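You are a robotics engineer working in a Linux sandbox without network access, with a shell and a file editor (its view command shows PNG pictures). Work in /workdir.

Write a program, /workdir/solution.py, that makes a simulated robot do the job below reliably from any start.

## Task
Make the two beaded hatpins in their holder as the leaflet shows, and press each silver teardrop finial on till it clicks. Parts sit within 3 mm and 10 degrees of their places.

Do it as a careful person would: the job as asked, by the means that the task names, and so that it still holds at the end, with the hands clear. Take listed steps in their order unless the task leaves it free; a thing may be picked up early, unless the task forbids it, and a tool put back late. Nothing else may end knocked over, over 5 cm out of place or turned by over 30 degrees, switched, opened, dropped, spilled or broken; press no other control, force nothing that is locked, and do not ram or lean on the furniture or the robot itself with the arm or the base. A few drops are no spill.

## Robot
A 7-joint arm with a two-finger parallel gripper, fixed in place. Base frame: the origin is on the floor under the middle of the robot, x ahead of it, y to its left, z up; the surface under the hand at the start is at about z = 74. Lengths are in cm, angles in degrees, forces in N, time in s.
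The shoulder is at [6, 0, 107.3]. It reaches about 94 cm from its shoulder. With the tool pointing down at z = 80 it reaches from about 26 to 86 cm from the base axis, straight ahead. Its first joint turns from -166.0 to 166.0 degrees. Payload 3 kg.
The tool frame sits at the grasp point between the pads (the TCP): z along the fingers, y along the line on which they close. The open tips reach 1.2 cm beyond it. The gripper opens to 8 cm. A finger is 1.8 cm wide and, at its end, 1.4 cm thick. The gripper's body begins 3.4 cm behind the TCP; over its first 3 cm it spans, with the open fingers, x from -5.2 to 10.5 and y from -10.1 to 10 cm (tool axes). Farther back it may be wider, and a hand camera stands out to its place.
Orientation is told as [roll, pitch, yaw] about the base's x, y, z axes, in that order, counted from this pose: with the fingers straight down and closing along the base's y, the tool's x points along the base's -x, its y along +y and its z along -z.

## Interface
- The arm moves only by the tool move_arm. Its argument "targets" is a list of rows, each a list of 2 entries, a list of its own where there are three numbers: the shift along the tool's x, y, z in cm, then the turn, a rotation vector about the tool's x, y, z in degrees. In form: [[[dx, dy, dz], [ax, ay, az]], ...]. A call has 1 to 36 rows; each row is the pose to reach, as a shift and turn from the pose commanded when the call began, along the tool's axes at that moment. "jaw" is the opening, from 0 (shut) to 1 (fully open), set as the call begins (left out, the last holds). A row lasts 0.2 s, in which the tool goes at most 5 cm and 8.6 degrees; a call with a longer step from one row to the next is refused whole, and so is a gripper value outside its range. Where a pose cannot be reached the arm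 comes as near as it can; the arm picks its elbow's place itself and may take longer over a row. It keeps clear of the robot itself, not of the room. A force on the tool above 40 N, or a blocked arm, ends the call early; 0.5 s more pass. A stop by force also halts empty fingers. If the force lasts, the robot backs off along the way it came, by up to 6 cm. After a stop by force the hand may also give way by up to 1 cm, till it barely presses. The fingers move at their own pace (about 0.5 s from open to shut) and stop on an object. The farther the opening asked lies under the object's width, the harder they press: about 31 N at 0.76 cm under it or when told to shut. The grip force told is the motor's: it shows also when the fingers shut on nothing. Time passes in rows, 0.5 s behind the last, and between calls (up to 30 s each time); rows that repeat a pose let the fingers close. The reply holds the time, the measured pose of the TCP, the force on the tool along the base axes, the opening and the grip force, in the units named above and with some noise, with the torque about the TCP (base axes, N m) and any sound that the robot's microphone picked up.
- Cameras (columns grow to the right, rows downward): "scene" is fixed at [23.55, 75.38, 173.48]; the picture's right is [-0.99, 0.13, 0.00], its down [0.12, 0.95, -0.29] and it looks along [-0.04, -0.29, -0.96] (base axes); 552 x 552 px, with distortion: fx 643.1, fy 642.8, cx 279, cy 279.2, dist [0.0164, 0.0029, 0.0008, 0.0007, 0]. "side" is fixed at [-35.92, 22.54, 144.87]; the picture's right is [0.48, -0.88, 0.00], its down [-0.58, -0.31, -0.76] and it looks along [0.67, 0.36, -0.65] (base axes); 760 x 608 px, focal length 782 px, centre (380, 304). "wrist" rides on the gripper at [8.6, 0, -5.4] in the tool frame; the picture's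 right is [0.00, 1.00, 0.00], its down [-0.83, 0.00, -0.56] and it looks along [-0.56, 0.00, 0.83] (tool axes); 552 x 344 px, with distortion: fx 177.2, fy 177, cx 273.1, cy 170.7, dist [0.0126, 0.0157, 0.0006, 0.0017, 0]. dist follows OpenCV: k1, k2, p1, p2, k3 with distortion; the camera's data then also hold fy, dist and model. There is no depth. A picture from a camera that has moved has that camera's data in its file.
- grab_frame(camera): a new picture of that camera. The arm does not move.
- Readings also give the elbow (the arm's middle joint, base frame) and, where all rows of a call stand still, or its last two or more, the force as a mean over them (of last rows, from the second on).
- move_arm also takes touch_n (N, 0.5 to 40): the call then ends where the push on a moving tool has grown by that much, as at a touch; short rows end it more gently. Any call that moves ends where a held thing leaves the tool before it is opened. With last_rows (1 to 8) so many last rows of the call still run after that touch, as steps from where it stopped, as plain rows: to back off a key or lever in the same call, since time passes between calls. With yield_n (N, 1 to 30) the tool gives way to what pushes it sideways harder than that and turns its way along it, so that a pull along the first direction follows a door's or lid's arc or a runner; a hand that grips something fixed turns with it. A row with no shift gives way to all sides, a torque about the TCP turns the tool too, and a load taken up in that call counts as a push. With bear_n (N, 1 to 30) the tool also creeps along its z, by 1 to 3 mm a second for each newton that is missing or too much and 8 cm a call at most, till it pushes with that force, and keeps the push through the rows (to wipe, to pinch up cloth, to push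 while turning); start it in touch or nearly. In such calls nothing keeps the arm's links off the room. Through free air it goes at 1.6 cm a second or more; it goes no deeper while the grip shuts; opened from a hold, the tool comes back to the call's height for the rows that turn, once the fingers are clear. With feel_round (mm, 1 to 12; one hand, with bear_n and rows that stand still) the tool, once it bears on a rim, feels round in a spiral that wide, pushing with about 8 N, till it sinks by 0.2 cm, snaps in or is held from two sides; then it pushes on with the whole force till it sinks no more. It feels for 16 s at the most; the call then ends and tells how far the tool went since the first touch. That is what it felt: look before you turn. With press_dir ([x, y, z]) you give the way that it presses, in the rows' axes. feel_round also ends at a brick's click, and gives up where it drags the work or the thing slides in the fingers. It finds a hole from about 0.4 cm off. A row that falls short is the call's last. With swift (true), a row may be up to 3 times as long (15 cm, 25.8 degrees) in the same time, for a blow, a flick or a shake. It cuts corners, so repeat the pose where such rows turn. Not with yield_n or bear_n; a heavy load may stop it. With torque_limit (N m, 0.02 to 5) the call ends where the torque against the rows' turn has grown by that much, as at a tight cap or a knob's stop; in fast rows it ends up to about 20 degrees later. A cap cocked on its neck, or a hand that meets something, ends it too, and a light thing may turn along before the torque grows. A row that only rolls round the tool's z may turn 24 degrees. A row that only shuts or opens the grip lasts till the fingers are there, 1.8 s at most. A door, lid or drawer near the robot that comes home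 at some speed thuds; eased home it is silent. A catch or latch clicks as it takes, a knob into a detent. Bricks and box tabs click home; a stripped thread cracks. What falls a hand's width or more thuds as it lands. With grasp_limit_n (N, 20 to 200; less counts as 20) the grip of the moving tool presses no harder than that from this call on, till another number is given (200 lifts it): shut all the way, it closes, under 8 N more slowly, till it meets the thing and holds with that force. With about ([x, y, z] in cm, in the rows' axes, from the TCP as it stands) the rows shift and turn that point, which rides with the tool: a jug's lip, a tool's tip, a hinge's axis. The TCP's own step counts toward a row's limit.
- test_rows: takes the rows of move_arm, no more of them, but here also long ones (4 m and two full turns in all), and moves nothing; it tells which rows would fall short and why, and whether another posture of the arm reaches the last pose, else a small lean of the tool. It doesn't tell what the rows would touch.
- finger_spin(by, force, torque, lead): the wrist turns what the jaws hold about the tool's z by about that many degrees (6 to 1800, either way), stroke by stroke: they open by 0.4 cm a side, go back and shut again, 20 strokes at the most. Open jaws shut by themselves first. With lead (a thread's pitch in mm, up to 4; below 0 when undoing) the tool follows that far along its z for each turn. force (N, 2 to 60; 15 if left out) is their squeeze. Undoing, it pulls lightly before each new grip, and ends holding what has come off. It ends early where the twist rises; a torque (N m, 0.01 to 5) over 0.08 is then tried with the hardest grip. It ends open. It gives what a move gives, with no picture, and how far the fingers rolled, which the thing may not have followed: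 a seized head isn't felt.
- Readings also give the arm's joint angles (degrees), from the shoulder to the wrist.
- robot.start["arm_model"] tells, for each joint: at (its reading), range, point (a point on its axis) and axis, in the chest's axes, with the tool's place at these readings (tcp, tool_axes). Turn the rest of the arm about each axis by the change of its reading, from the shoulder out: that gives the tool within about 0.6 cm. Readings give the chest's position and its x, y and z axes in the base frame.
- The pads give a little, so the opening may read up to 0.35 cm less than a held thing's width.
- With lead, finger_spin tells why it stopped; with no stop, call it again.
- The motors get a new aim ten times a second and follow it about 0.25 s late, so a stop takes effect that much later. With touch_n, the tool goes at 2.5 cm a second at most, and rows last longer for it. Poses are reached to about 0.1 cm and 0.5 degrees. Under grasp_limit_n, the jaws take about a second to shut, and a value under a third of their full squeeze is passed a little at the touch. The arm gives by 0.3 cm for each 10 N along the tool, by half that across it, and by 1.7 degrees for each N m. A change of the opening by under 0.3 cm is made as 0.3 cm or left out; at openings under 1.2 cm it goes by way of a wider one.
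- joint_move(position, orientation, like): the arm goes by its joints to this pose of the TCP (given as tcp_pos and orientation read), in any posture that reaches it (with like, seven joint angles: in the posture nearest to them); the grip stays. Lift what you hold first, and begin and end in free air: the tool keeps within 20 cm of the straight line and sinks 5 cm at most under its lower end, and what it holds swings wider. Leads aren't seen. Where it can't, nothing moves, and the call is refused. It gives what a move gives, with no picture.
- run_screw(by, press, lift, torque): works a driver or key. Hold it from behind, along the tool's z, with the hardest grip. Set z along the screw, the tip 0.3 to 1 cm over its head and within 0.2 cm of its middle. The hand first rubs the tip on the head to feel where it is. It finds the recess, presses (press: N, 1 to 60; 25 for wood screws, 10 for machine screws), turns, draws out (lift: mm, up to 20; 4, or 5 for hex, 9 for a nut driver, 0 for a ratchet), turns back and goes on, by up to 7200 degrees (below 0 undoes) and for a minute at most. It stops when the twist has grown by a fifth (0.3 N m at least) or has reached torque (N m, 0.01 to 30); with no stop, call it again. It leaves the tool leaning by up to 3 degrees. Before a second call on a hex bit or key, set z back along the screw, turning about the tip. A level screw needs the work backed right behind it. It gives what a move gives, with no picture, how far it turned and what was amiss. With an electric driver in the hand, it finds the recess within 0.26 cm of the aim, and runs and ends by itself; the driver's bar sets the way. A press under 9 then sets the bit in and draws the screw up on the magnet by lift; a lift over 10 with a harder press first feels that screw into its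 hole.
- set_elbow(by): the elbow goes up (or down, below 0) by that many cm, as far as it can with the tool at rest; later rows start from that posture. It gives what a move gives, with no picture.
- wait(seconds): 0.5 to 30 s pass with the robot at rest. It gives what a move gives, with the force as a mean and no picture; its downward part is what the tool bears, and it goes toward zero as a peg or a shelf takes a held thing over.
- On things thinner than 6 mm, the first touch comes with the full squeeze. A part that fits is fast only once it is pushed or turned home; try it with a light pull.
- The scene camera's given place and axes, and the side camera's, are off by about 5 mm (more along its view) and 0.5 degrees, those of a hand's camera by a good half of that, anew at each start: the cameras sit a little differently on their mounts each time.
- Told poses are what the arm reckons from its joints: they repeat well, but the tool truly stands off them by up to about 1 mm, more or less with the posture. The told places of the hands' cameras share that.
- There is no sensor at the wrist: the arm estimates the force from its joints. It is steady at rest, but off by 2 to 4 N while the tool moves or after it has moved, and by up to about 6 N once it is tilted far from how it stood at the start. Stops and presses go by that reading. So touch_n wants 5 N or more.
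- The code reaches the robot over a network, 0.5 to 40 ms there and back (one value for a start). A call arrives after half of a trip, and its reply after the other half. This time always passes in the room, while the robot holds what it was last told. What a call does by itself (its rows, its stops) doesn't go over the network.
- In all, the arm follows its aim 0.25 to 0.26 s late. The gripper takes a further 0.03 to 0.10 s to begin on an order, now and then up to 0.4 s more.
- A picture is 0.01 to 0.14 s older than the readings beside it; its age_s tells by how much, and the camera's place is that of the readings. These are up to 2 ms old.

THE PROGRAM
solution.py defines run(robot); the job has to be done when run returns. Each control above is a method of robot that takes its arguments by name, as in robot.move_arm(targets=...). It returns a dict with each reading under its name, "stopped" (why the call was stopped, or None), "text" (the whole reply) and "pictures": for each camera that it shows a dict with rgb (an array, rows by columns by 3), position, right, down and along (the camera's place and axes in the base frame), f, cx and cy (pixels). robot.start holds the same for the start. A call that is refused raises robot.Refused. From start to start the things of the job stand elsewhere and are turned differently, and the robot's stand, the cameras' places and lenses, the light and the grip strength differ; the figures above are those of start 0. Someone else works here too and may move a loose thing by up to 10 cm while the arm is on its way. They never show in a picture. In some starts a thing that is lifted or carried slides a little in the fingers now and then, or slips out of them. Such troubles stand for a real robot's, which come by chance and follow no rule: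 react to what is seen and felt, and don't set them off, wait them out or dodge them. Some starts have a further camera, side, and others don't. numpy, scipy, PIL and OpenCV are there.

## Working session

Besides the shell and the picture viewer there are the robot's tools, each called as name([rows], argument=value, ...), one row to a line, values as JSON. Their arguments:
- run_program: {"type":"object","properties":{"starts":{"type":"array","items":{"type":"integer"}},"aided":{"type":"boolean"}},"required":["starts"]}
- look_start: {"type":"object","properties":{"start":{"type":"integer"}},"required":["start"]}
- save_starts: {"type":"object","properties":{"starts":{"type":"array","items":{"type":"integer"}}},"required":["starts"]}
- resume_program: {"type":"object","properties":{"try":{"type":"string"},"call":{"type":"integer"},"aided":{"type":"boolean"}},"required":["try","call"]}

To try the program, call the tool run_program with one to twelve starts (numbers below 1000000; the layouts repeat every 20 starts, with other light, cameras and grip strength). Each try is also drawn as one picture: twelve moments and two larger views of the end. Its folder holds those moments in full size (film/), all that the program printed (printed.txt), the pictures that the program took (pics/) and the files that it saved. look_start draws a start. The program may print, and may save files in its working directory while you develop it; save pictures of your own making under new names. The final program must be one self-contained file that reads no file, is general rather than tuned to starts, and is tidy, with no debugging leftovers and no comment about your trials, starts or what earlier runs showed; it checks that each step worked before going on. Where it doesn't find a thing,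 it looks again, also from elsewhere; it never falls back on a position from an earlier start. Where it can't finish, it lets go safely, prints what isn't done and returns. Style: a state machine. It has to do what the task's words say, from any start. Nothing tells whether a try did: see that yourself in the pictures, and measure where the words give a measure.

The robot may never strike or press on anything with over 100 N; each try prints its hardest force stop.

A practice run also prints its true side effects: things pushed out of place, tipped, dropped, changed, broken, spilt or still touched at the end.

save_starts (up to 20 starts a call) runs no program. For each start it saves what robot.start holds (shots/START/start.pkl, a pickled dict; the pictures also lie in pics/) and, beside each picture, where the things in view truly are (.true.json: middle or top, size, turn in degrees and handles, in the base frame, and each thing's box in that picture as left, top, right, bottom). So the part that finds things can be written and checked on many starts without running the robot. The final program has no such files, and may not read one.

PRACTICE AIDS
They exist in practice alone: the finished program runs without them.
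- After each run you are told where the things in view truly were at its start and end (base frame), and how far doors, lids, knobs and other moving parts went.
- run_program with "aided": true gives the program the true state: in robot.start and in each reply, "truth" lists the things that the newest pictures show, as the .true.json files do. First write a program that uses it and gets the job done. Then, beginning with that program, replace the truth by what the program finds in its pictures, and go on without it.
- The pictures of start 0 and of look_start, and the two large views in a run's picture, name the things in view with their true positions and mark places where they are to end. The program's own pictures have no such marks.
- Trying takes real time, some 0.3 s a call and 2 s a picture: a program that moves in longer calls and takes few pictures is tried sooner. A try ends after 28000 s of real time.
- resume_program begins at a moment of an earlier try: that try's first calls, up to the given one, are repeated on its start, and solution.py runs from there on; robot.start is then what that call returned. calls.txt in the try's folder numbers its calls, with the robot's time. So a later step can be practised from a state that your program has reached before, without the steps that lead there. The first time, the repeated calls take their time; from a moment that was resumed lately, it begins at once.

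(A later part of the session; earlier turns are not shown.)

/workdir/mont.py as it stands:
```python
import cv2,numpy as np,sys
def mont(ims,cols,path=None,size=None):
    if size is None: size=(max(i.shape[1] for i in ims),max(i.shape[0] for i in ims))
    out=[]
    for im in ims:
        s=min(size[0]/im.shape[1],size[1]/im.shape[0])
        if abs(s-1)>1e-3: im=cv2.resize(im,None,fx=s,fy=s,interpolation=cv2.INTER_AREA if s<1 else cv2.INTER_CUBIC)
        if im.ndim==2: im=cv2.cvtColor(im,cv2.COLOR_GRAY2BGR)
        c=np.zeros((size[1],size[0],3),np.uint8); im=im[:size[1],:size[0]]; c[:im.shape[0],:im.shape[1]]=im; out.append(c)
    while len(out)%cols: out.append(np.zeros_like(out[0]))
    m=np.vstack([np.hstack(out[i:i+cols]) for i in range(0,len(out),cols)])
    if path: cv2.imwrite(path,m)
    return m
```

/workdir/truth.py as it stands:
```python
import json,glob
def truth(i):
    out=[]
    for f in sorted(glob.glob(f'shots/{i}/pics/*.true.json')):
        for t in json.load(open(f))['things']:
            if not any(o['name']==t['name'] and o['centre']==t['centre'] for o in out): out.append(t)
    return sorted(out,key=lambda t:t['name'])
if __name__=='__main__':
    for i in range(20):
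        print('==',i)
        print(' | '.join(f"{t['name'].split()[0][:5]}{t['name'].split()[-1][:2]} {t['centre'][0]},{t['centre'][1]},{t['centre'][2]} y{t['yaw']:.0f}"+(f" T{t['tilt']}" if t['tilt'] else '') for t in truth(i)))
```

View /workdir/runs/002_start12/pics/000_scene.png

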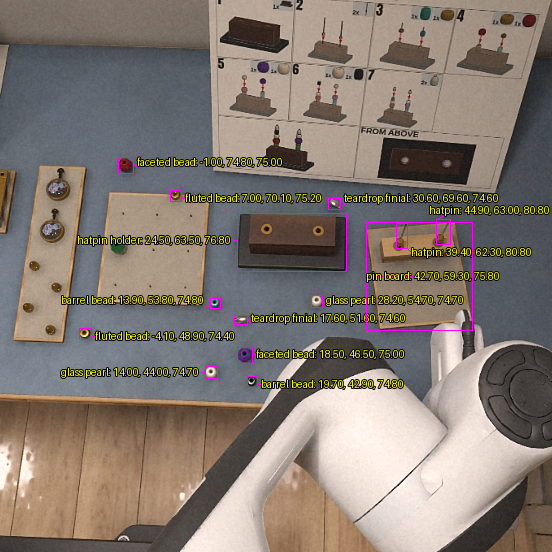

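```bash
cd /workdir; cat > t1.py <<'E'
import pickle,json,numpy as np,cv2
from truth import truth
from mont import *
def proj(p,P):
    P=np.asarray(P,float)-p['position']
    z=P@p['along']; x=P@p['right']/z; y=P@p['down']/z
    if 'dist' in p:
        k1,k2,p1,p2,k3=p['dist']; r2=x*x+y*y; g=1+k1*r2+k2*r2*r2
        x,y=x*g+2*p1*x*y+p2*(r2+2*x*x), y*g+p1*(r2+2*y*y)+2*p2*x*y
    return np.stack([p['cx']+p['f']*x,p['cy']+p.get('fy',p['f'])*y],-1)
if __name__=='__main__':
  ims=[]
  for i in range(20):
    s=pickle.load(open(f'shots/{i}/start.pkl','rb'))
    p=s['pictures']['scene']
    xs=np.arange(-25,90,0.25); ys=np.arange(95,0,-0.25)
    X,Y=np.meshgrid(xs,ys); uv=proj(p,np.stack([X,Y,X*0+74.5],-1)).astype(np.float32)
    im=cv2.remap(p['rgb'][...,::-1].copy(),uv[...,0],uv[...,1],cv2.INTER_LINEAR)
    cv2.putText(im,str(i),(5,25),0,0.8,(0,0,255),2)
    ims.append(im)
  mont(ims,4,'v/a.png')
E
python3 t1.py
```

```text
(no output)
```

View /workdir/v/a.png

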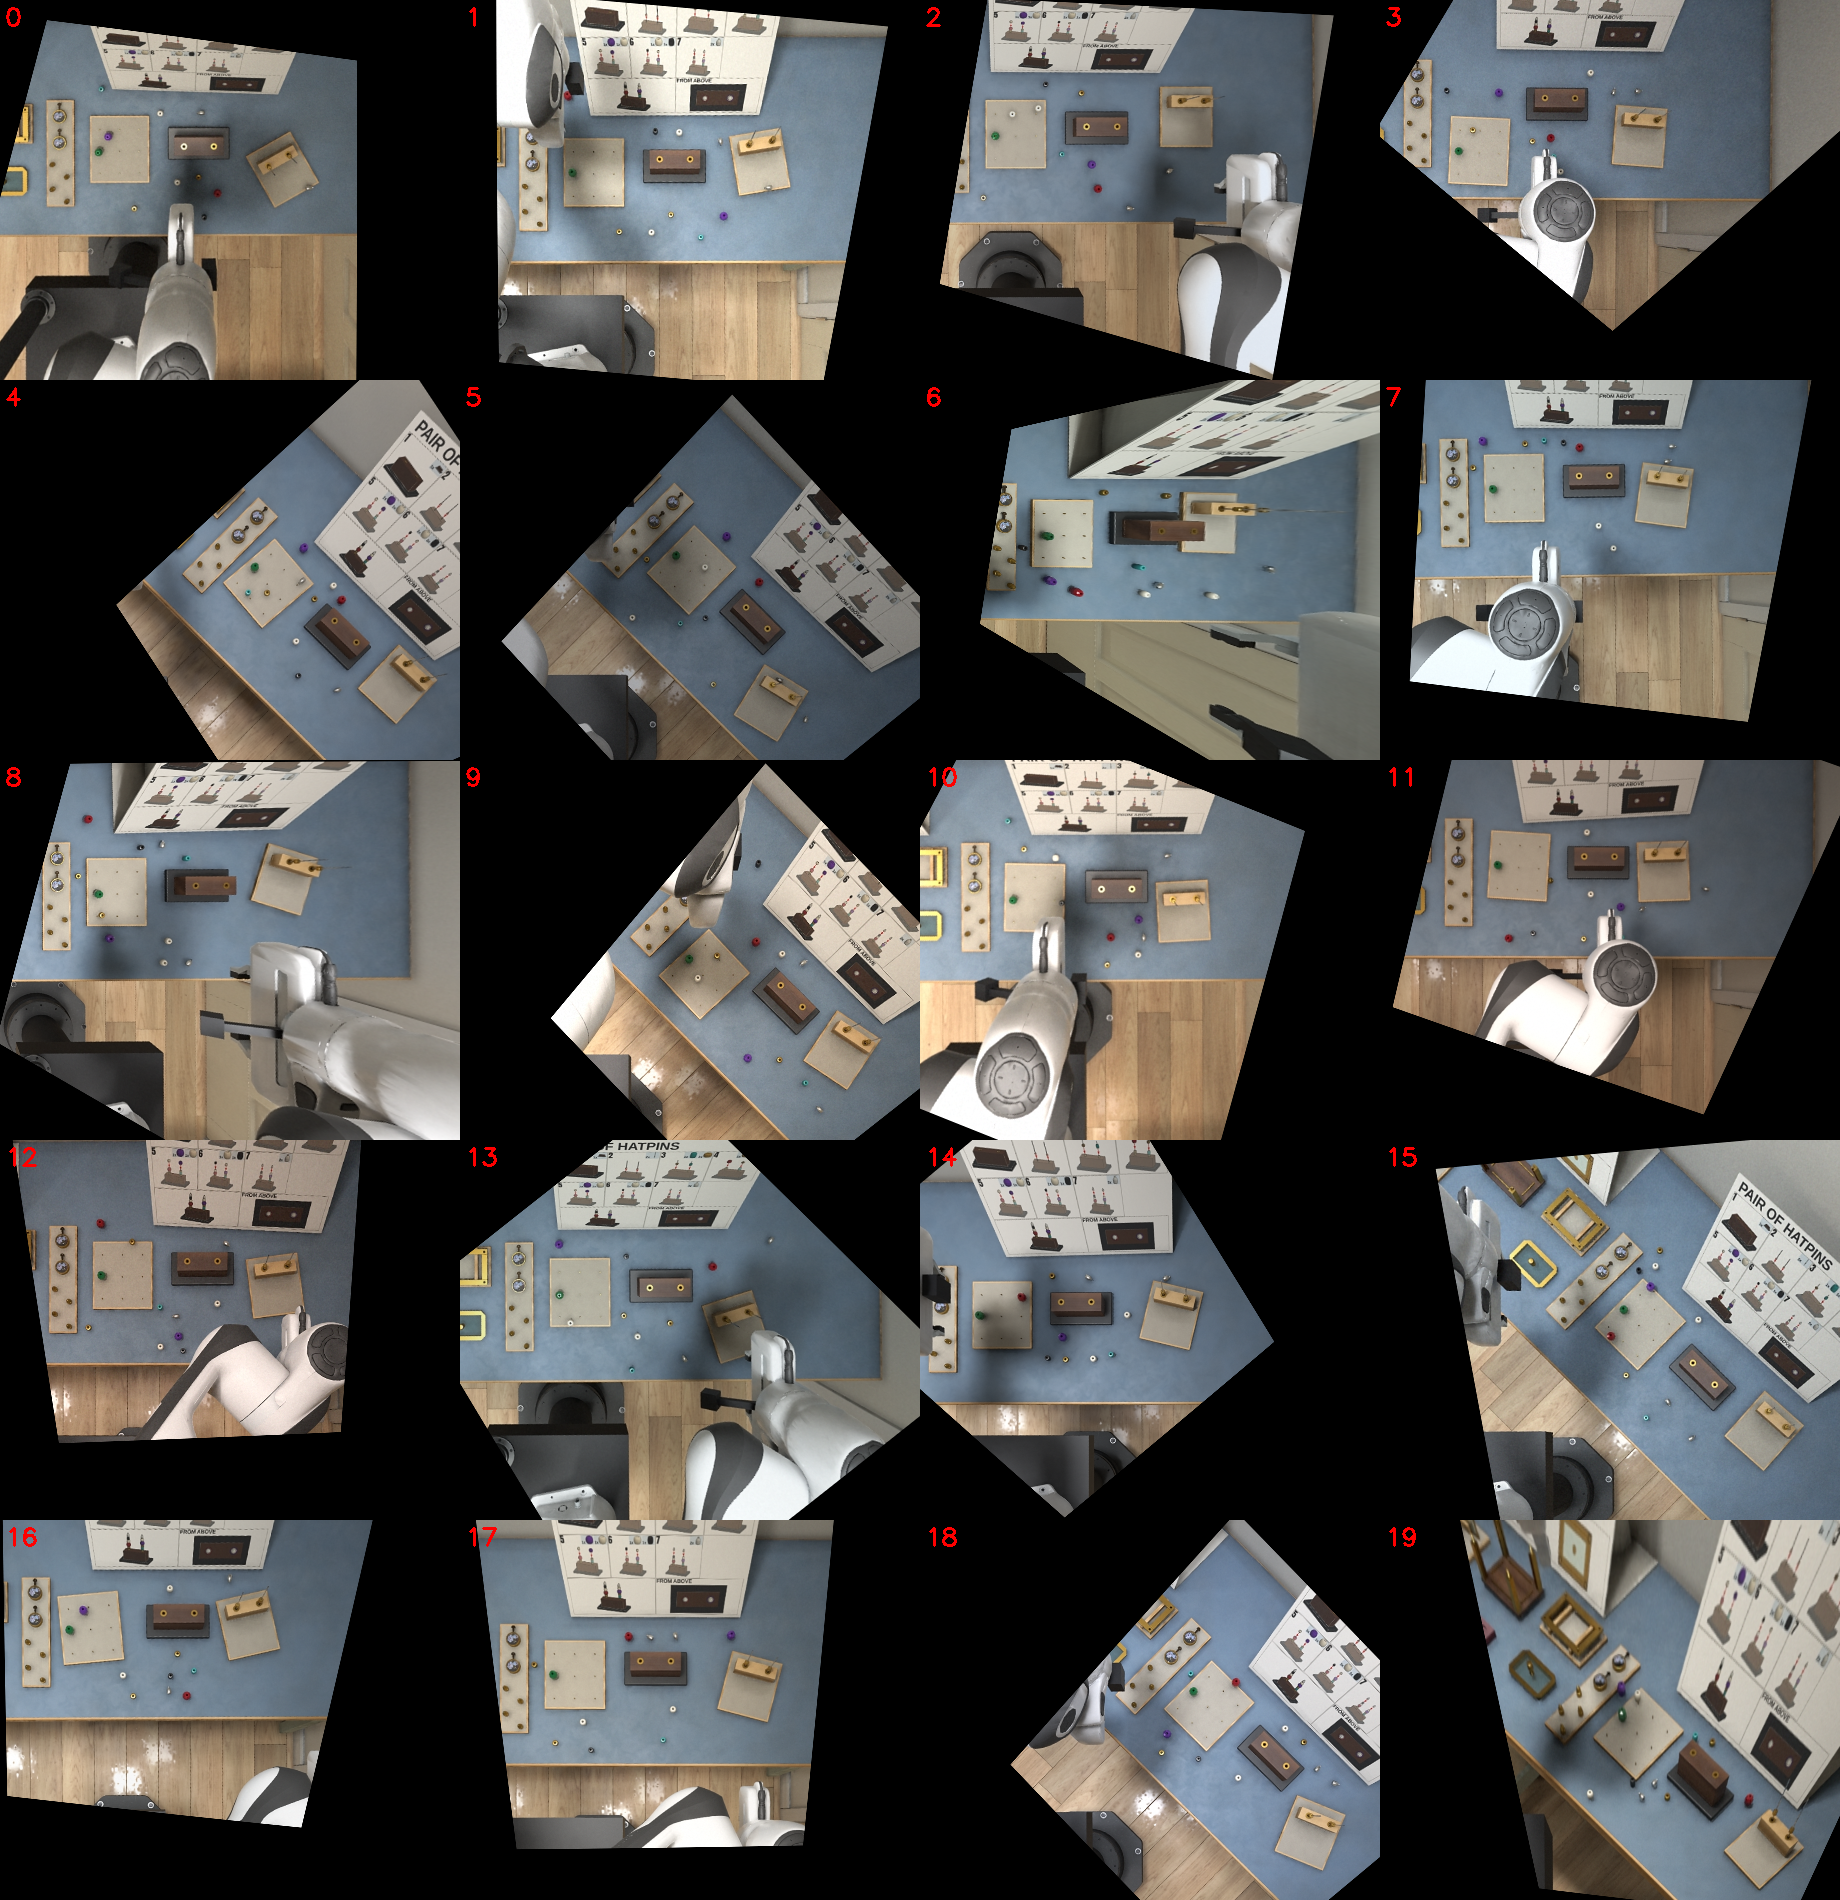

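```bash
cd /workdir; cat > xlib.py <<'E'
import numpy as np, pickle, time
from scipy.spatial.transform import Rotation as Rot
R0=np.diag([-1.,1,-1])
def rpy(o): return Rot.from_euler('xyz',o,degrees=True).as_matrix()@R0
def ori(yaw,tilt=0):
    return Rot.from_euler('z',yaw,degrees=True).as_matrix()@R0@Rot.from_euler('y',tilt,degrees=True).as_matrix()
class Arm:
    def __init__(s,robot):
        s.r=robot; s.last=robot.start; s.p=np.array(s.last['tcp_pos'],float); s.R=rpy(s.last['orientation']); s.log=[]
    def sync(s):
        s.p=np.array(s.last['tcp_pos'],float); s.R=rpy(s.last['orientation'])
    def go(s,p,R=None,step=4.0,hold=1,**kw):
        p=np.array(p,float); R=s.R if R is None else R
        d=s.R.T@(p-s.p); w=Rot.from_matrix(s.R.T@R).as_rotvec(degrees=True)
        n=int(max(1,np.ceil(np.linalg.norm(d)/step),np.ceil(np.linalg.norm(w)/8)))
        rows=[[list(d*k/n),list(w*k/n)] for k in range(1,n+1)]
        rows+= [rows[-1]]*hold
        t=time.time()
        s.last=s.r.move_arm(targets=rows,**kw)
        if s.last['stopped']: print('STOP',s.last['stopped']); s.sync()
        else: s.p,s.R=p,R
        print('go',np.round(p,2),'->',s.last['tcp_pos'],s.last['orientation'],'F',s.last['ft_force'],'op',s.last['opening'],s.last['grip_force'],'q',s.last['joint angles'],list(s.last.get('pictures',{})),round(time.time()-t,1))
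        return s.last
    def look(s,cam='wrist'):
        r=s.r.grab_frame(camera=cam); s.log.append(r); return r
    def save(s): pickle.dump(s.log,open('log.pkl','wb'))
E
cat > solution.py <<'E'
import sys,os
sys.path.insert(0,'/workdir')
from xlib import *
def run(robot):
    print(os.getcwd(), dir(robot))
    a=Arm(robot)
    r=a.go([24.5,50,95],ori(90)); print(r['text']); print(r.keys())
    r=a.look(); print(r['text']); print(r.keys())
    a.go([24.5,58.5,90],ori(90,-30)); a.look()
    a.go([24.5,58.5,82.5],ori(90)); a.look()
    a.go([24.5,55,95],ori(90)); a.look()
    a.go([41,48,95],ori(119))
    a.go([44,54,88],ori(119)); a.look()
    a.go([45.5,51,82],ori(119,0)); a.look()
    a.go([45.5,51,95],ori(90,0))
    a.go([52.4,47.3,95],ori(90,0))
    a.go([52.4,47.3,78],ori(100,0)); a.look()
    a.go([52.4,47.3,78],ori(100,-25)); a.look()
    a.go([52.4,47.3,92],ori(100,0))
    a.go([25,46,92],ori(90,0))
    a.go([25,46,78],ori(90,0)); a.look()
    a.go([25,46,78],ori(90,-30)); a.look()
    a.go([25,46,90],ori(90,0))
    r=robot.test_rows(targets=[[[0,0,0],[0,0,170]],[[-80,0,0],[0,0,170]]]); print(r)
    a.save()
E
```

```text
(no output)
```

run_program(starts=[0], aided=true)

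```text
start 0: the program ran to its end; ended at 27 s after 27 calls; force stops 0; side effects: none; picture: runs/003_start0/film.png
truly, at the start (base frame, cm): hatpin middle [41.5, 53.3, 80.8], turned 119.0 degrees; fluted bead middle [24.4, 49.8, 74.4], turned 83.0 degrees; faceted bead middle [29.2, 45.9, 75.0], turned -8.0 degrees; glass pearl middle [14.8, 66.1, 74.7], turned -19.0 degrees; barrel bead middle [25.8, 39.8, 74.8], turned 153.0 degrees; hatpin middle [46.4, 56.0, 80.8], turned 119.0 degrees; barrel bead middle [0.0, 72.2, 74.8], turned -6.0 degrees; fluted bead middle [8.1, 42.0, 74.4], turned 149.0 degrees; faceted bead middle [1.9, 60.4, 75.8], turned -19.0 degrees; glass pearl middle [19.1, 48.7, 74.7], turned -90.0 degrees; teardrop finial middle [52.4, 47.3, 75.4], turned 9.0 degrees; teardrop finial middle [24.9, 66.1, 74.6], turned -176.0 degrees; hatpin holder middle [24.5, 58.5, 76.8], turned 0.0 degrees; bead board middle [4.5, 57.0, 74.6], turned 0.0 degrees; spare green bead middle [-0.5, 56.5, 75.8], turned 90.0 degrees; pin board middle [45.7, 51.8, 75.8], turned 29.0 degrees
truly, at the end (base frame, cm): hatpin middle [41.5, 53.3, 80.8], turned 119.0 degrees; fluted bead middle [24.4, 49.8, 74.4], turned 83.0 degrees; faceted bead middle [29.2, 45.9, 75.0], turned -8.0 degrees; glass pearl middle [14.8, 66.1, 74.7], turned -19.0 degrees; barrel bead middle [25.8, 39.8, 74.8], turned 153.0 degrees; hatpin middle [46.4, 56.0, 80.8], turned 119.0 degrees; barrel bead middle [0.0, 72.2, 74.8], turned -6.0 degrees; fluted bead middle [8.1, 42.0, 74.4], turned 149.0 degrees; faceted bead middle [1.9, 60.4, 75.8], turned -19.0 degrees; glass pearl middle [19.1, 48.7, 74.7], turned -90.0 degrees; teardrop finial middle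 [52.4, 47.3, 75.4], turned 9.0 degrees; teardrop finial middle [24.9, 66.1, 74.6], turned -176.0 degrees; hatpin holder middle [24.5, 58.5, 76.8], turned 0.0 degrees; pin board middle [45.7, 51.8, 75.8], turned 29.0 degrees; bead board middle [4.5, 57.0, 74.6], turned 0.0 degrees; spare green bead middle [-0.5, 56.5, 75.8], turned 90.0 degrees
ped': None, 'text': 'would fall short: row 2 (row 2: joint 7 at its end (1 is at the shoulder); short by 59.9 cm and 0.0 degrees; no clear posture reaches the last pose from here)', 'would fall short': 'row 2 (row 2: joint 7 at its end (1 is at the shoulder); short by 59.9 cm and 0.0 degrees; no clear posture reaches the last pose from here)', 'truth': [{'name': 'hatpin', 'centre': [41.5, 53.3, 80.8], 'size': [1.0, 1.0, 11.3], 'yaw': 119.0, 'tilt': 2, 'foot_top_z': [75.2, 86.5]}, {'name': 'fluted bead', 'centre': [24.4, 49.8, 74.4], 'size': [1.5, 1.5, 0.9], 'yaw': 83.0, 'tilt': 0, 'foot_top_z': [74.0, 74.9]}, {'name': 'faceted bead', 'centre': [29.2, 45.9, 75.0], 'size': [2.2, 2.2, 2.0], 'yaw': -8.0, 'tilt': 0, 'foot_top_z': [74.0, 76.0]}, {'name': 'glass pearl', 'centre': [14.8, 66.1, 74.7], 'size': [1.6, 1.6, 1.4], 'yaw': -19.0, 'tilt': 0, 'foot_top_z': [74.0, 75.4]}, {'name': 'barrel bead', 'centre': [25.8, 39.8, 74.8], 'size': [1.4, 1.4, 1.6], 'yaw': 153.0, 'tilt': 0, 'foot_top_z': [74.0, 75.6]}, {'name': 'hatpin', 'centre': [46.4, 56.0, 80.8], 'size': [1.0, 1.0, 11.3], 'yaw': 119.0, 'tilt': 2, 'foot_top_z': [75.2, 86.5]}, {'name': 'barrel bead', 'centre': [0.0, 72.2, 74.8], 'size': [1.4, 1.4, 1.6], 'yaw': -6.0, 'tilt': 0, 'foot_top_z': [74.0, 75.6]}, {'name': 'fluted bead', 'centre': [8.1, 42.0, 74.4], 'size': [1.5, 1.5, 0.9], 'yaw': 149.0, 'tilt': 0, 'foot_top_z': [74.0, 74.9]}, {'name': 'faceted bead', 'centre': [1.9, 60.4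, 75.8], 'size': [2.2, 2.2, 2.0], 'yaw': -19.0, 'tilt': 0, 'foot_top_z': [74.8, 76.8]}, {'name': 'glass pearl', 'centre': [19.1, 48.7, 74.7], 'size': [1.6, 1.6, 1.4], 'yaw': -90.0, 'tilt': 0, 'foot_top_z': [74.0, 75.4]}, {'name': 'teardrop finial', 'centre': [52.4, 47.3, 75.4], 'size': [1.2, 1.2, 2.0], 'yaw': 9.0, 'tilt': 90, 'foot_top_z': [74.8, 76.0]}, {'name': 'teardrop finial', 'centre': [24.9, 66.1, 74.6], 'size': [1.2, 1.2, 2.0], 'yaw': -176.0, 'tilt': 90, 'foot_top_z': [74.0, 75.2]}, {'name': 'hatpin holder', 'centre': [24.5, 58.5, 76.8], 'size': [15.6, 8.2, 5.6], 'yaw': 0.0, 'tilt': 0, 'foot_top_z': [74.0, 79.6]}, {'name': 'pin board', 'centre': [45.7, 51.8, 75.8], 'size': [13.0, 15.0, 3.6], 'yaw': 29.0, 'tilt': 0, 'foot_top_z': [74.0, 77.6]}, {'name': 'bead board', 'centre': [4.5, 57.0, 74.6], 'size': [15.0, 17.0, 1.3], 'yaw': 0.0, 'tilt': 0, 'foot_top_z': [74.0, 75.3]}, {'name': 'spare green bead', 'centre': [-0.5, 56.5, 75.8], 'size': [2.2, 2.2, 2.0], 'yaw': 90.0, 'tilt': 0, 'foot_top_z': [74.8, 76.8]}], 'pictures': {}}
```

```bash
cd /workdir; ls -R runs/003_start0 | head -60; cut -c1-260 runs/003_start0/printed.txt | head -70; head -5 runs/003_start0/calls.txt | cut -c1-300
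```

```text
runs/003_start0:
calls.txt
film
film.png
log.pkl
pics
printed.txt
solution.py

runs/003_start0/film:
00_0s.png
01_0s.png
02_6s.png
03_6s.png
04_12s.png
05_12s.png
06_18s.png
07_18s.png
08_23s.png
09_23s.png
10_27s.png
11_27s.png

runs/003_start0/pics:
000_scene.json
000_scene.png
000_side.json
000_side.png
000_wrist.json
000_wrist.png
002_wrist.json
002_wrist.png
004_wrist.json
004_wrist.png
007_wrist.json
007_wrist.png
009_wrist.json
009_wrist.png
012_wrist.json
012_wrist.png
015_wrist.json
015_wrist.png
019_wrist.json
019_wrist.png
022_wrist.json
022_wrist.png
027_wrist.json
027_wrist.png
029_wrist.json
029_wrist.png
/workdir/runs/003_start0 ['Refused', '__class__', '__delattr__', '__dict__', '__dir__', '__doc__', '__eq__', '__firstlineno__', '__format__', '__ge__', '__getattr__', '__getattribute__', '__getstate__', '__gt__', '__hash__', '__init__', '__init_subclass__', '_
go [24.5 50.  95. ] -> [24.59, 49.96, 95.0] [0.1, -0.1, 90.1] F [-1.2, 0.0, 1.0] op 8.0 0.0 q [69.7, 6.8, -0.1, 129.4, 0.2, 43.7, -20.7] [] 1.0
clock: 3.1
tcp_pos: [24.59, 49.96, 95.0]
orientation: [0.1, -0.1, 90.1]
ft_force: [-1.2, 0.0, 1.0]
ft_torque: [0.06, -0.16, -0.03]
opening: 8.0
grip_force: 0.0
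joint angles: [69.7, 6.8, -0.1, 129.4, 0.2, 43.7, -20.7]
elbow: [10.21, 11.19, 137.71]
joints allow a turn about the tool's z of: [140.0, -190.0]
chest position: [-0.0, -0.0, 107.29]
chest axes: [[1.0, 0.0, 0.0], [0.0, 1.0, 0.0], [0.0, 0.0, 1.0]]
dict_keys(['stopped', 'text', 'clock', 'tcp_pos', 'orientation', 'ft_force', 'ft_torque', 'opening', 'grip_force', 'joint angles', 'elbow', "joints allow a turn about the tool's z of", 'chest position', 'chest axes', 'truth', 'pictures'])
taken
dict_keys(['stopped', 'text', 'taken', 'truth', 'pictures'])
go [24.5 58.5 90. ] -> [24.52, 58.51, 90.07] [-0.1, -30.0, 90.0] F [1.3, 0.6, -0.4] op 8.0 0.0 q [56.3, 21.0, 19.9, 129.7, 36.9, 2.0, -53.4] [] 0.6
go [24.5 58.5 82.5] -> [24.5, 58.48, 82.51] [-0.2, 0.1, 89.9] F [0.2, 1.9, -0.5] op 8.0 0.0 q [81.9, 32.2, -9.5, 112.8, 8.3, 35.7, -22.8] [] 0.5
go [24.5 55.  95. ] -> [24.52, 54.95, 95.01] [-0.2, 0.0, 89.9] F [0.3, 0.7, -1.8] op 8.0 0.1 q [83.9, 14.2, -12.9, 119.4, 4.0, 46.8, -21.2] [] 0.5
go [41. 48. 95.] -> [41.05, 47.92, 94.97] [0.2, 0.0, 119.1] F [0.0, 1.0, 0.2] op 8.0 0.1 q [69.2, 16.6, -16.1, 116.2, 6.2, 48.1, -69.5] [] 0.6
go [44. 54. 88.] -> [43.98, 53.92, 87.97] [0.2, 0.0, 119.0] F [-0.1, 0.1, 0.0] op 8.0 0.0 q [66.2, 33.2, -12.7, 101.5, 9.7, 46.5, -70.2] [] 0.5
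go [45.5 51.  82. ] -> [45.56, 50.96, 82.09] [0.1, -0.1, 119.0] F [0.9, -0.3, -0.7] op 8.0 0.1 q [64.3, 37.4, -12.9, 104.8, 12.6, 39.2, -74.9] [] 0.4
go [45.5 51.  95. ] -> [45.51, 50.92, 94.99] [-0.1, 0.1, 89.9] F [1.2, 1.9, 0.0] op 8.0 0.0 q [70.1, 25.2, -19.8, 104.0, 10.3, 52.5, -44.2] [] 0.5
go [52.4 47.3 95. ] -> [52.46, 47.24, 95.04] [0.0, 0.1, 90.0] F [-0.3, 0.4, -1.0] op 8.0 0.0 q [64.8, 28.7, -22.1, 99.2, 12.7, 54.7, -52.2] [] 0.4
go [52.4 47.3 78. ] -> [52.42, 47.27, 78.01] [0.2, 0.0, 99.9] F [0.4, -0.1, 0.3] op 8.0 0.1 q [59.4, 45.1, -15.1, 98.7, 17.4, 38.6, -65.0] [] 0.6
go [52.4 47.3 78. ] -> [52.49, 47.16, 78.07] [0.0, -25.2, 100.0] F [0.5, 0.6, 0.0] op 8.0 0.0 q [37.2, 42.0, 7.7, 106.4, 42.8, 23.8, -95.9] [] 0.6
go [52.4 47.3 92. ] -> [52.41, 47.2, 91.96] [0.1, 0.1, 99.8] F [0.1, 0.5, 0.5] op 8.0 0.0 q [58.2, 30.0, -14.4, 100.3, 9.1, 50.9, -59.9] [] 0.5
go [25. 46. 92.] -> [25.01, 45.95, 92.01] [0.0, -0.1, 90.3] F [1.4, 0.3, -0.4] op 8.0 0.2 q [77.8, 5.0, -10.2, 137.5, 1.5, 37.5, -23.9] [] 0.7
go [25. 46. 78.] -> [25.03, 45.98, 78.01] [0.1, -0.1, 90.3] F [0.9, 1.1, 0.5] op 8.0 0.0 q [76.5, 25.3, -7.5, 136.1, 10.3, 19.0, -30.3] [] 0.6
go [25. 46. 78.] -> [25.08, 45.89, 78.03] [-0.1, -30.0, 90.1] F [0.4, 1.1, 0.8] op 8.0 0.0 q [24.8, 37.9, 39.5, 147.6, 13.1, -24.3, -50.6] [] 0.6
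go [25. 46. 90.] -> [25.06, 45.98, 90.02] [0.0, 0.0, 89.9] F [0.2, 1.9, -1.0] op 8.0 0.1 q [68.7, 7.5, -1.2, 137.7, 0.3, 34.8, -22.7] [] 0.6
{'stopped': None, 'text': 'would fall short: row 2 (row 2: joint 7 at its end (1 is at the shoulder); short by 59.9 cm and 0.0 degrees; no clear posture reaches the last pose from here)', 'would fall short': 'row 2 (row 2: joint 7 at its end (1 is at the shoul
1 3.1 s move_arm
2 3.2 s grab_frame
3 4.7 s move_arm
4 4.7 s grab_frame
5 6.3 s move_arm
```

```bash
cd /workdir; python3 -c "
from mont import *
import glob
fs=sorted(glob.glob('runs/003_start0/pics/*wrist.png'))[1:]
mont([cv2.imread(f) for f in fs],3,'v/a.png',(662,412))
"; cat runs/003_start0/pics/004_wrist.json
```

```text
{"position": [24.58, 48.4, 90.44], "right": [-1.0, 0.0019, -0.0011], "down": [-0.0002, 0.4356, 0.9001], "along": [0.0021, 0.9001, -0.4356], "f": 177.2, "cx": 273.1, "cy": 170.7, "fy": 177.0, "dist": [0.0126, 0.0157, 0.0006, 0.0017, 0], "model": "radial", "age_s": 0.047}
```

View /workdir/v/a.png

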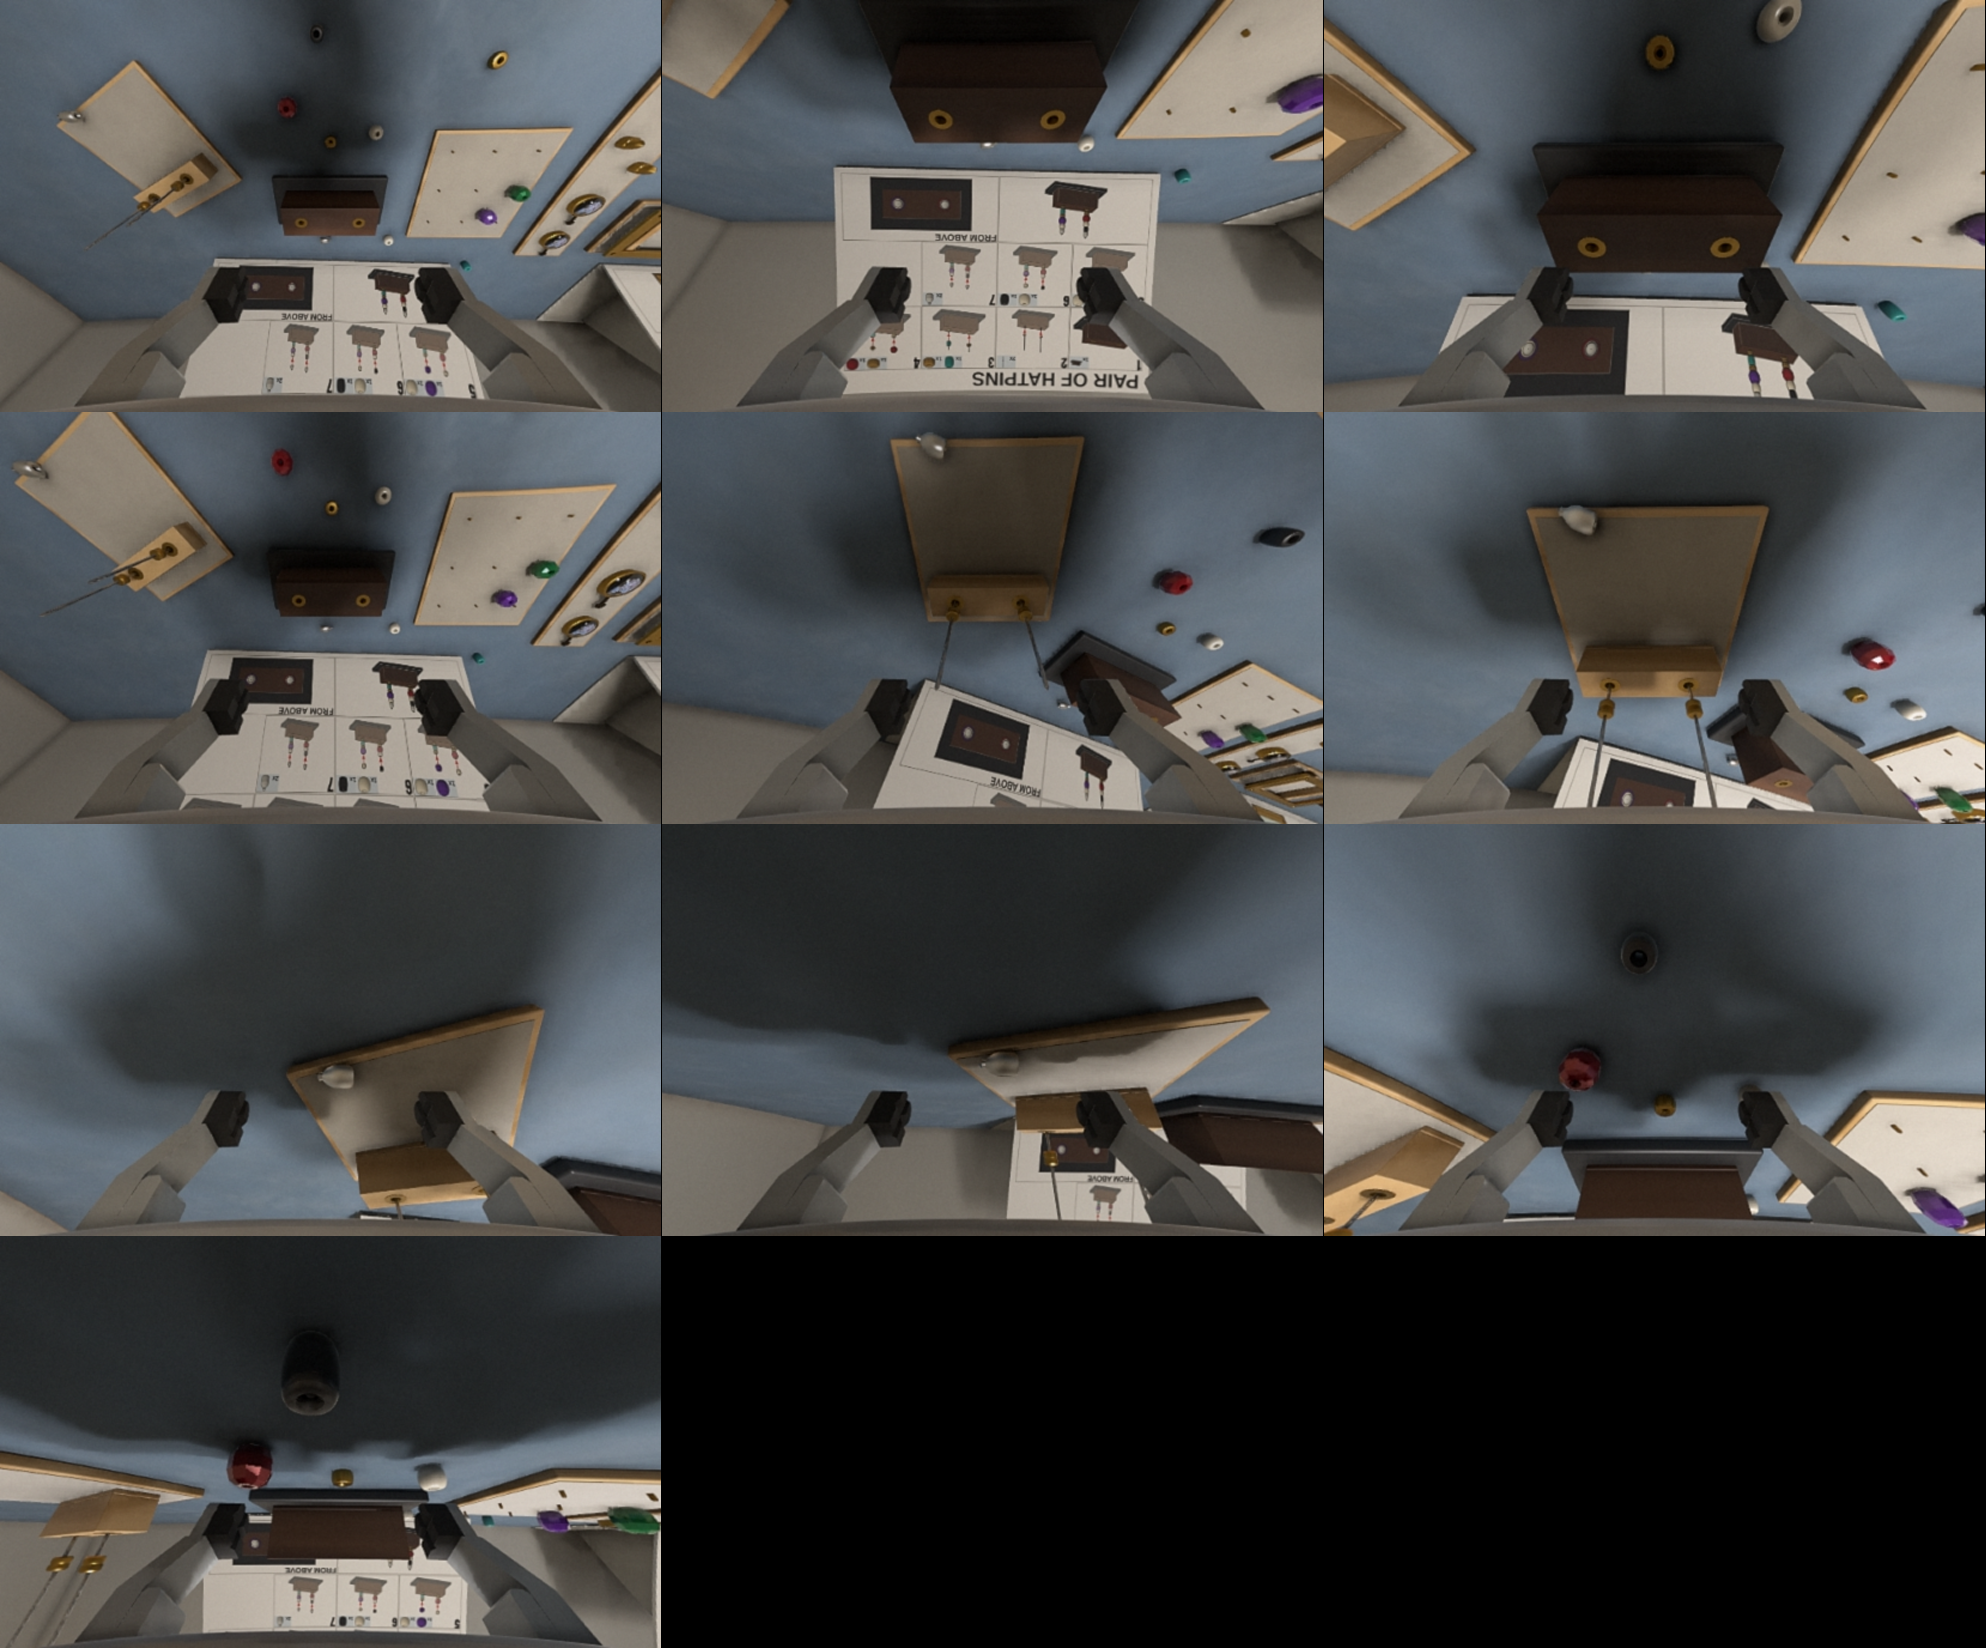

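```bash
cd /workdir; cat >> xlib.py <<'E'
CAM=np.array([8.6,0,-5.4])
def campose(target,yaw,tilt,dist,elev):
    """tcp so that the camera is at dist from target, seen at elevation elev, in the tool's xz plane"""
    R=ori(yaw,tilt); h=np.array([np.cos(np.radians(yaw)),np.sin(np.radians(yaw)),0])
    c=np.array(target,float)-dist*np.cos(np.radians(elev))*h+[0,0,dist*np.sin(np.radians(elev))]
    return c-R@CAM,R
E
cat > solution.py <<'E'
import sys,os
sys.path.insert(0,'/workdir')
from xlib import *
def run(robot):
    a=Arm(robot)
    def shot(t,yaw,tilt,dist,elev):
        p,R=campose(t,yaw,tilt,dist,elev)
        a.go([a.p[0],a.p[1],96]); a.go([p[0],p[1],96],R); a.go(p,R,hold=3); a.look()
    a.go([24.5,50,96],ori(90))
    shot([21,58.5,79.6],0,-30,3.5,80)     # socket
    shot([21,58.5,79.6],0,-30,4,50)
    shot([41.5,53.3,86.0],29,-45,3.5,10)     # pin tip 
    shot([41.5,53.3,79.5],119,-30,5,25)     # collar
    shot([52.4,47.3,75.4],99,-30,4,80)     # finial from above
    shot([52.4,47.3,75.4],9,-30,5,35)     # finial hole
    shot([8.1,42,74.4],90,-30,4,80)
    shot([8.1,42,74.4],90,-30,6,30)
    shot([19.1,48.7,74.7],180,-30,4,80)
    shot([1.9,60.4,75.8],90,-30,4,80)
    shot([1.9,60.4,75.8],135,-30,6,25)
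    shot([25.8,39.8,74.8],60,-30,4,80)
    a.go([a.p[0],a.p[1],96]);a.go([24.5,45,96],ori(90),jaw=0.3,hold=5);a.look();a.look('scene');a.look('side')
    a.go([24.5,45,96],ori(90),jaw=0.0,hold=5);a.look()
    a.save()
E
```

```text
(no output)
```

run_program(starts=[0])

```text
start 0: the program ran to its end; ended at 84 s after 56 calls; force stops 1, the hardest at 156 N; side effects: none; picture: runs/004_start0/film.png
truly, at the start (base frame, cm): hatpin middle [41.5, 53.3, 80.8], turned 119.0 degrees; fluted bead middle [24.4, 49.8, 74.4], turned 83.0 degrees; faceted bead middle [29.2, 45.9, 75.0], turned -8.0 degrees; glass pearl middle [14.8, 66.1, 74.7], turned -19.0 degrees; barrel bead middle [25.8, 39.8, 74.8], turned 153.0 degrees; hatpin middle [46.4, 56.0, 80.8], turned 119.0 degrees; barrel bead middle [0.0, 72.2, 74.8], turned -6.0 degrees; fluted bead middle [8.1, 42.0, 74.4], turned 149.0 degrees; faceted bead middle [1.9, 60.4, 75.8], turned -19.0 degrees; glass pearl middle [19.1, 48.7, 74.7], turned -90.0 degrees; teardrop finial middle [52.4, 47.3, 75.4], turned 9.0 degrees; teardrop finial middle [24.9, 66.1, 74.6], turned -176.0 degrees; hatpin holder middle [24.5, 58.5, 76.8], turned 0.0 degrees; bead board middle [4.5, 57.0, 74.6], turned 0.0 degrees; spare green bead middle [-0.5, 56.5, 75.8], turned 90.0 degrees; pin board middle [45.7, 51.8, 75.8], turned 29.0 degrees
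truly, at the end (base frame, cm): hatpin middle [41.6, 52.6, 80.8], turned 122.0 degrees; fluted bead middle [24.4, 49.8, 74.4], turned 83.0 degrees; faceted bead middle [29.2, 45.9, 75.0], turned -8.0 degrees; glass pearl middle [14.8, 66.1, 74.7], turned -19.0 degrees; barrel bead middle [25.8, 39.8, 74.8], turned 153.0 degrees; hatpin middle [46.8, 54.9, 80.8], turned 113.0 degrees; barrel bead middle [0.0, 72.2, 74.8], turned -6.0 degrees; fluted bead middle [8.1, 42.0, 74.4], turned 149.0 degrees; faceted bead middle [1.9, 60.4, 75.8], turned -19.0 degrees; glass pearl middle [19.1, 48.7, 74.7], turned -90.0 degrees; teardrop finial middle [52.6, 46.2, 75.4], turned 97.0 degrees; teardrop finial middle [24.9, 66.1, 74.6], turned -176.0 degrees; hatpin holder middle [24.5, 58.5, 76.8], turned 0.0 degrees; pin board middle [46.0, 50.7, 75.8], turned 27.0 degrees; bead board middle [4.5, 57.0, 74.6], turned 0.0 degrees; spare green bead middle [-0.5, 56.5, 75.8], turned 90.0 degrees
1.3, 1.6, 1.1] op 8.0 0.0 q [67.8, -7.0, 28.7, 156.8, 46.0, -0.7, -38.9] [] 0.4
go [ 8.1  46.95 77.02] -> [8.24, 46.93, 76.76] [-0.5, -29.7, 90.3] F [0.6, 2.2, 0.2] op 8.0 0.0 q [117.2, 29.9, -22.7, 132.7, 150.7, 11.7, -139.7] [] 1.2
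go [ 8.1  46.95 96.  ] -> [8.04, 46.88, 95.69] [-0.6, -29.9, 90.2] F [1.1, 1.6, -1.6] op 8.0 0.0 q [68.8, -7.1, 27.2, 157.3, 42.5, -0.8, -36.0] [] 0.9
go [ 9.65 48.7  96.  ] -> [9.63, 48.63, 95.69] [0.2, -29.6, -180.0] F [0.4, -0.8, -0.6] op 8.0 0.0 q [72.7, 3.5, 4.6, 132.9, 34.9, 56.4, -125.8] [] 1.2
go [ 9.65 48.7  78.26] -> [9.69, 48.63, 77.98] [0.1, -29.7, 180.0] F [0.8, 0.1, 1.3] op 8.0 0.0 q [73.0, 27.1, 6.7, 130.7, 45.6, 37.8, -141.2] [] 0.7
go [ 9.65 48.7  96.  ] -> [9.59, 48.65, 95.72] [0.2, -29.6, 180.0] F [-0.2, 0.6, -0.4] op 8.0 0.1 q [70.9, 3.4, 6.5, 133.0, 34.8, 56.3, -125.5] [] 0.6
go [ 1.9  69.85 96.  ] -> [1.82, 69.83, 95.59] [-0.3, -30.0, 90.3] F [1.6, 1.0, -0.5] op 8.0 0.1 q [113.6, 26.0, -19.5, 113.9, 19.7, 12.3, -10.1] [] 1.1
go [ 1.9  69.85 79.36] -> [1.99, 69.72, 78.94] [-0.3, -29.8, 90.2] F [1.1, 2.9, 0.3] op 8.0 0.2 q [100.5, 45.5, -3.9, 108.7, 23.5, -4.0, -15.6] [] 0.7
go [ 1.9  69.85 96.  ] -> [1.88, 69.76, 95.64] [-0.4, -29.8, 90.3] F [1.4, 1.1, -1.9] op 8.0 0.1 q [114.6, 26.0, -20.5, 113.8, 20.7, 12.7, -10.9] [] 0.6
go [-1.43 63.73 96.  ] -> [-1.51, 63.74, 95.6] [-0.3, -29.6, 135.3] F [0.7, 0.9, 0.3] op 8.0 0.0 q [83.0, 17.5, 13.5, 120.5, 38.2, 23.7, -73.0] [] 0.6
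go [-1.43 63.73 77.96] -> [-1.4, 63.6, 77.56] [-0.2, -29.7, 135.2] F [1.0, 1.4, -0.7] op 8.0 0.0 q [77.5, 42.0, 22.1, 113.9, 52.8, 6.6, -95.2] [] 0.7
go [-1.43 63.73 96.  ] -> [-1.53, 63.68, 95.64] [-0.3, -29.6, 135.3] F [0.6, 1.7, -0.3] op 8.0 0.0 q [85.6, 17.2, 10.7, 120.5, 39.6, 24.1, -73.8] [] 0.6
go [30.53 47.99 96.  ] -> [30.46, 47.97, 95.85] [-0.8, -30.0, 60.4] F [-0.3, 2.1, -0.6] op 8.0 0.1 q [88.1, 2.7, -26.9, 147.3, -13.1, 0.3, 14.3] [] 0.8
go [30.53 47.99 78.36] -> [30.61, 47.88, 78.22] [-0.6, -30.0, 60.4] F [-0.6, 1.1, 0.1] op 8.0 0.0 q [68.6, 33.2, -4.9, 141.7, 0.9, -24.7, 4.1] [] 0.6
go [30.53 47.99 96.  ] -> [30.47, 47.96, 95.89] [-0.8, -30.0, 60.5] F [0.9, 1.7, 0.0] op 8.0 0.0 q [101.7, 3.0, -39.5, 147.6, -6.9, 0.2, 9.4] [] 0.5
go [24.5 45.  96. ] -> [24.43, 44.98, 95.86] [-0.2, 0.1, 90.1] F [0.5, 0.4, -0.4] op 2.34 0.0 q [101.0, -1.4, -33.3, 138.2, -1.4, 43.0, -21.4] [] 0.8
go [24.5 45.  96. ] -> [24.43, 44.98, 95.86] [-0.2, 0.1, 90.1] F [0.4, 0.6, -0.3] op 0.0 23.6 q [101.0, -1.4, -33.3, 138.2, -1.4, 43.0, -21.4] [] 0.6
```

```bash
cd /workdir; grep -n -B3 -A3 STOP runs/004_start0/printed.txt | cut -c1-250;  python3 -c "
from mont import *
import glob
fs=sorted(glob.glob('runs/004_start0/pics/*wrist.png'))[1:]
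def g(f): return (255*(cv2.imread(f)/255.)**0.7).astype(np.uint8)
mont([g(f) for f in fs],3,'v/a.png',(662,412))
"; ls runs/004_start0/pics/*png | xargs -n1 basename | tr '\n' ' '
```

```text
13-go [38.78 58.21 81.24] -> [38.77, 58.2, 81.22] [0.1, -30.3, 119.0] F [0.3, 1.7, 0.4] op 8.0 0.0 q [2.9, 64.6, 56.5, 106.4, -43.8, 27.6, -44.8] [] 0.6
14-go [38.78 58.21 96.  ] -> [38.79, 58.18, 96.01] [0.1, -30.0, 118.9] F [0.7, 0.2, -1.3] op 8.0 0.1 q [-5.9, 54.1, 71.3, 109.0, -35.9, 39.7, -43.8] [] 0.5
15-go [50.92 56.64 96.  ] -> [50.99, 56.58, 95.97] [0.3, -29.8, 98.8] F [0.6, 0.6, 0.8] op 8.0 0.0 q [-4.4, 53.8, 63.8, 98.9, -35.6, 37.1, -33.8] [] 0.5
16:STOP stopped in row 6: the force on the tool passed its limit at 156 N (the readings are from after the stop); the commanded pose is now the measured one
17-go [50.92 56.64 78.96] -> [50.86, 56.68, 83.24] [1.7, -29.8, 98.2] F [2.1, 0.9, 1.8] op 8.0 0.2 q [2.2, 63.5, 53.2, 96.6, -39.6, 28.0, -35.3] [] 0.8
18-go [50.86 56.68 96.  ] -> [50.8, 56.72, 96.01] [1.2, -29.6, 98.5] F [0.4, 1.6, -0.8] op 8.0 0.1 q [-3.5, 52.7, 62.7, 98.8, -32.8, 37.3, -35.1] [] 0.9
19-go [58.38 48.25 96.  ] -> [58.33, 48.25, 96.07] [-0.2, -30.6, 9.3] F [-0.4, 1.1, 0.2] op 8.0 0.0 q [31.7, 27.4, 13.3, 104.8, -48.2, 30.6, 71.4] [] 1.2
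000_scene.png 000_side.png 000_wrist.png 006_wrist.png 011_wrist.png 015_wrist.png 021_wrist.png 025_wrist.png 031_wrist.png 036_wrist.png 041_wrist.png 047_wrist.png 052_wrist.png 057_wrist.png 062_wrist.png 065_wrist.png 066_scene.png 067_side.png 069_wrist.png 
```

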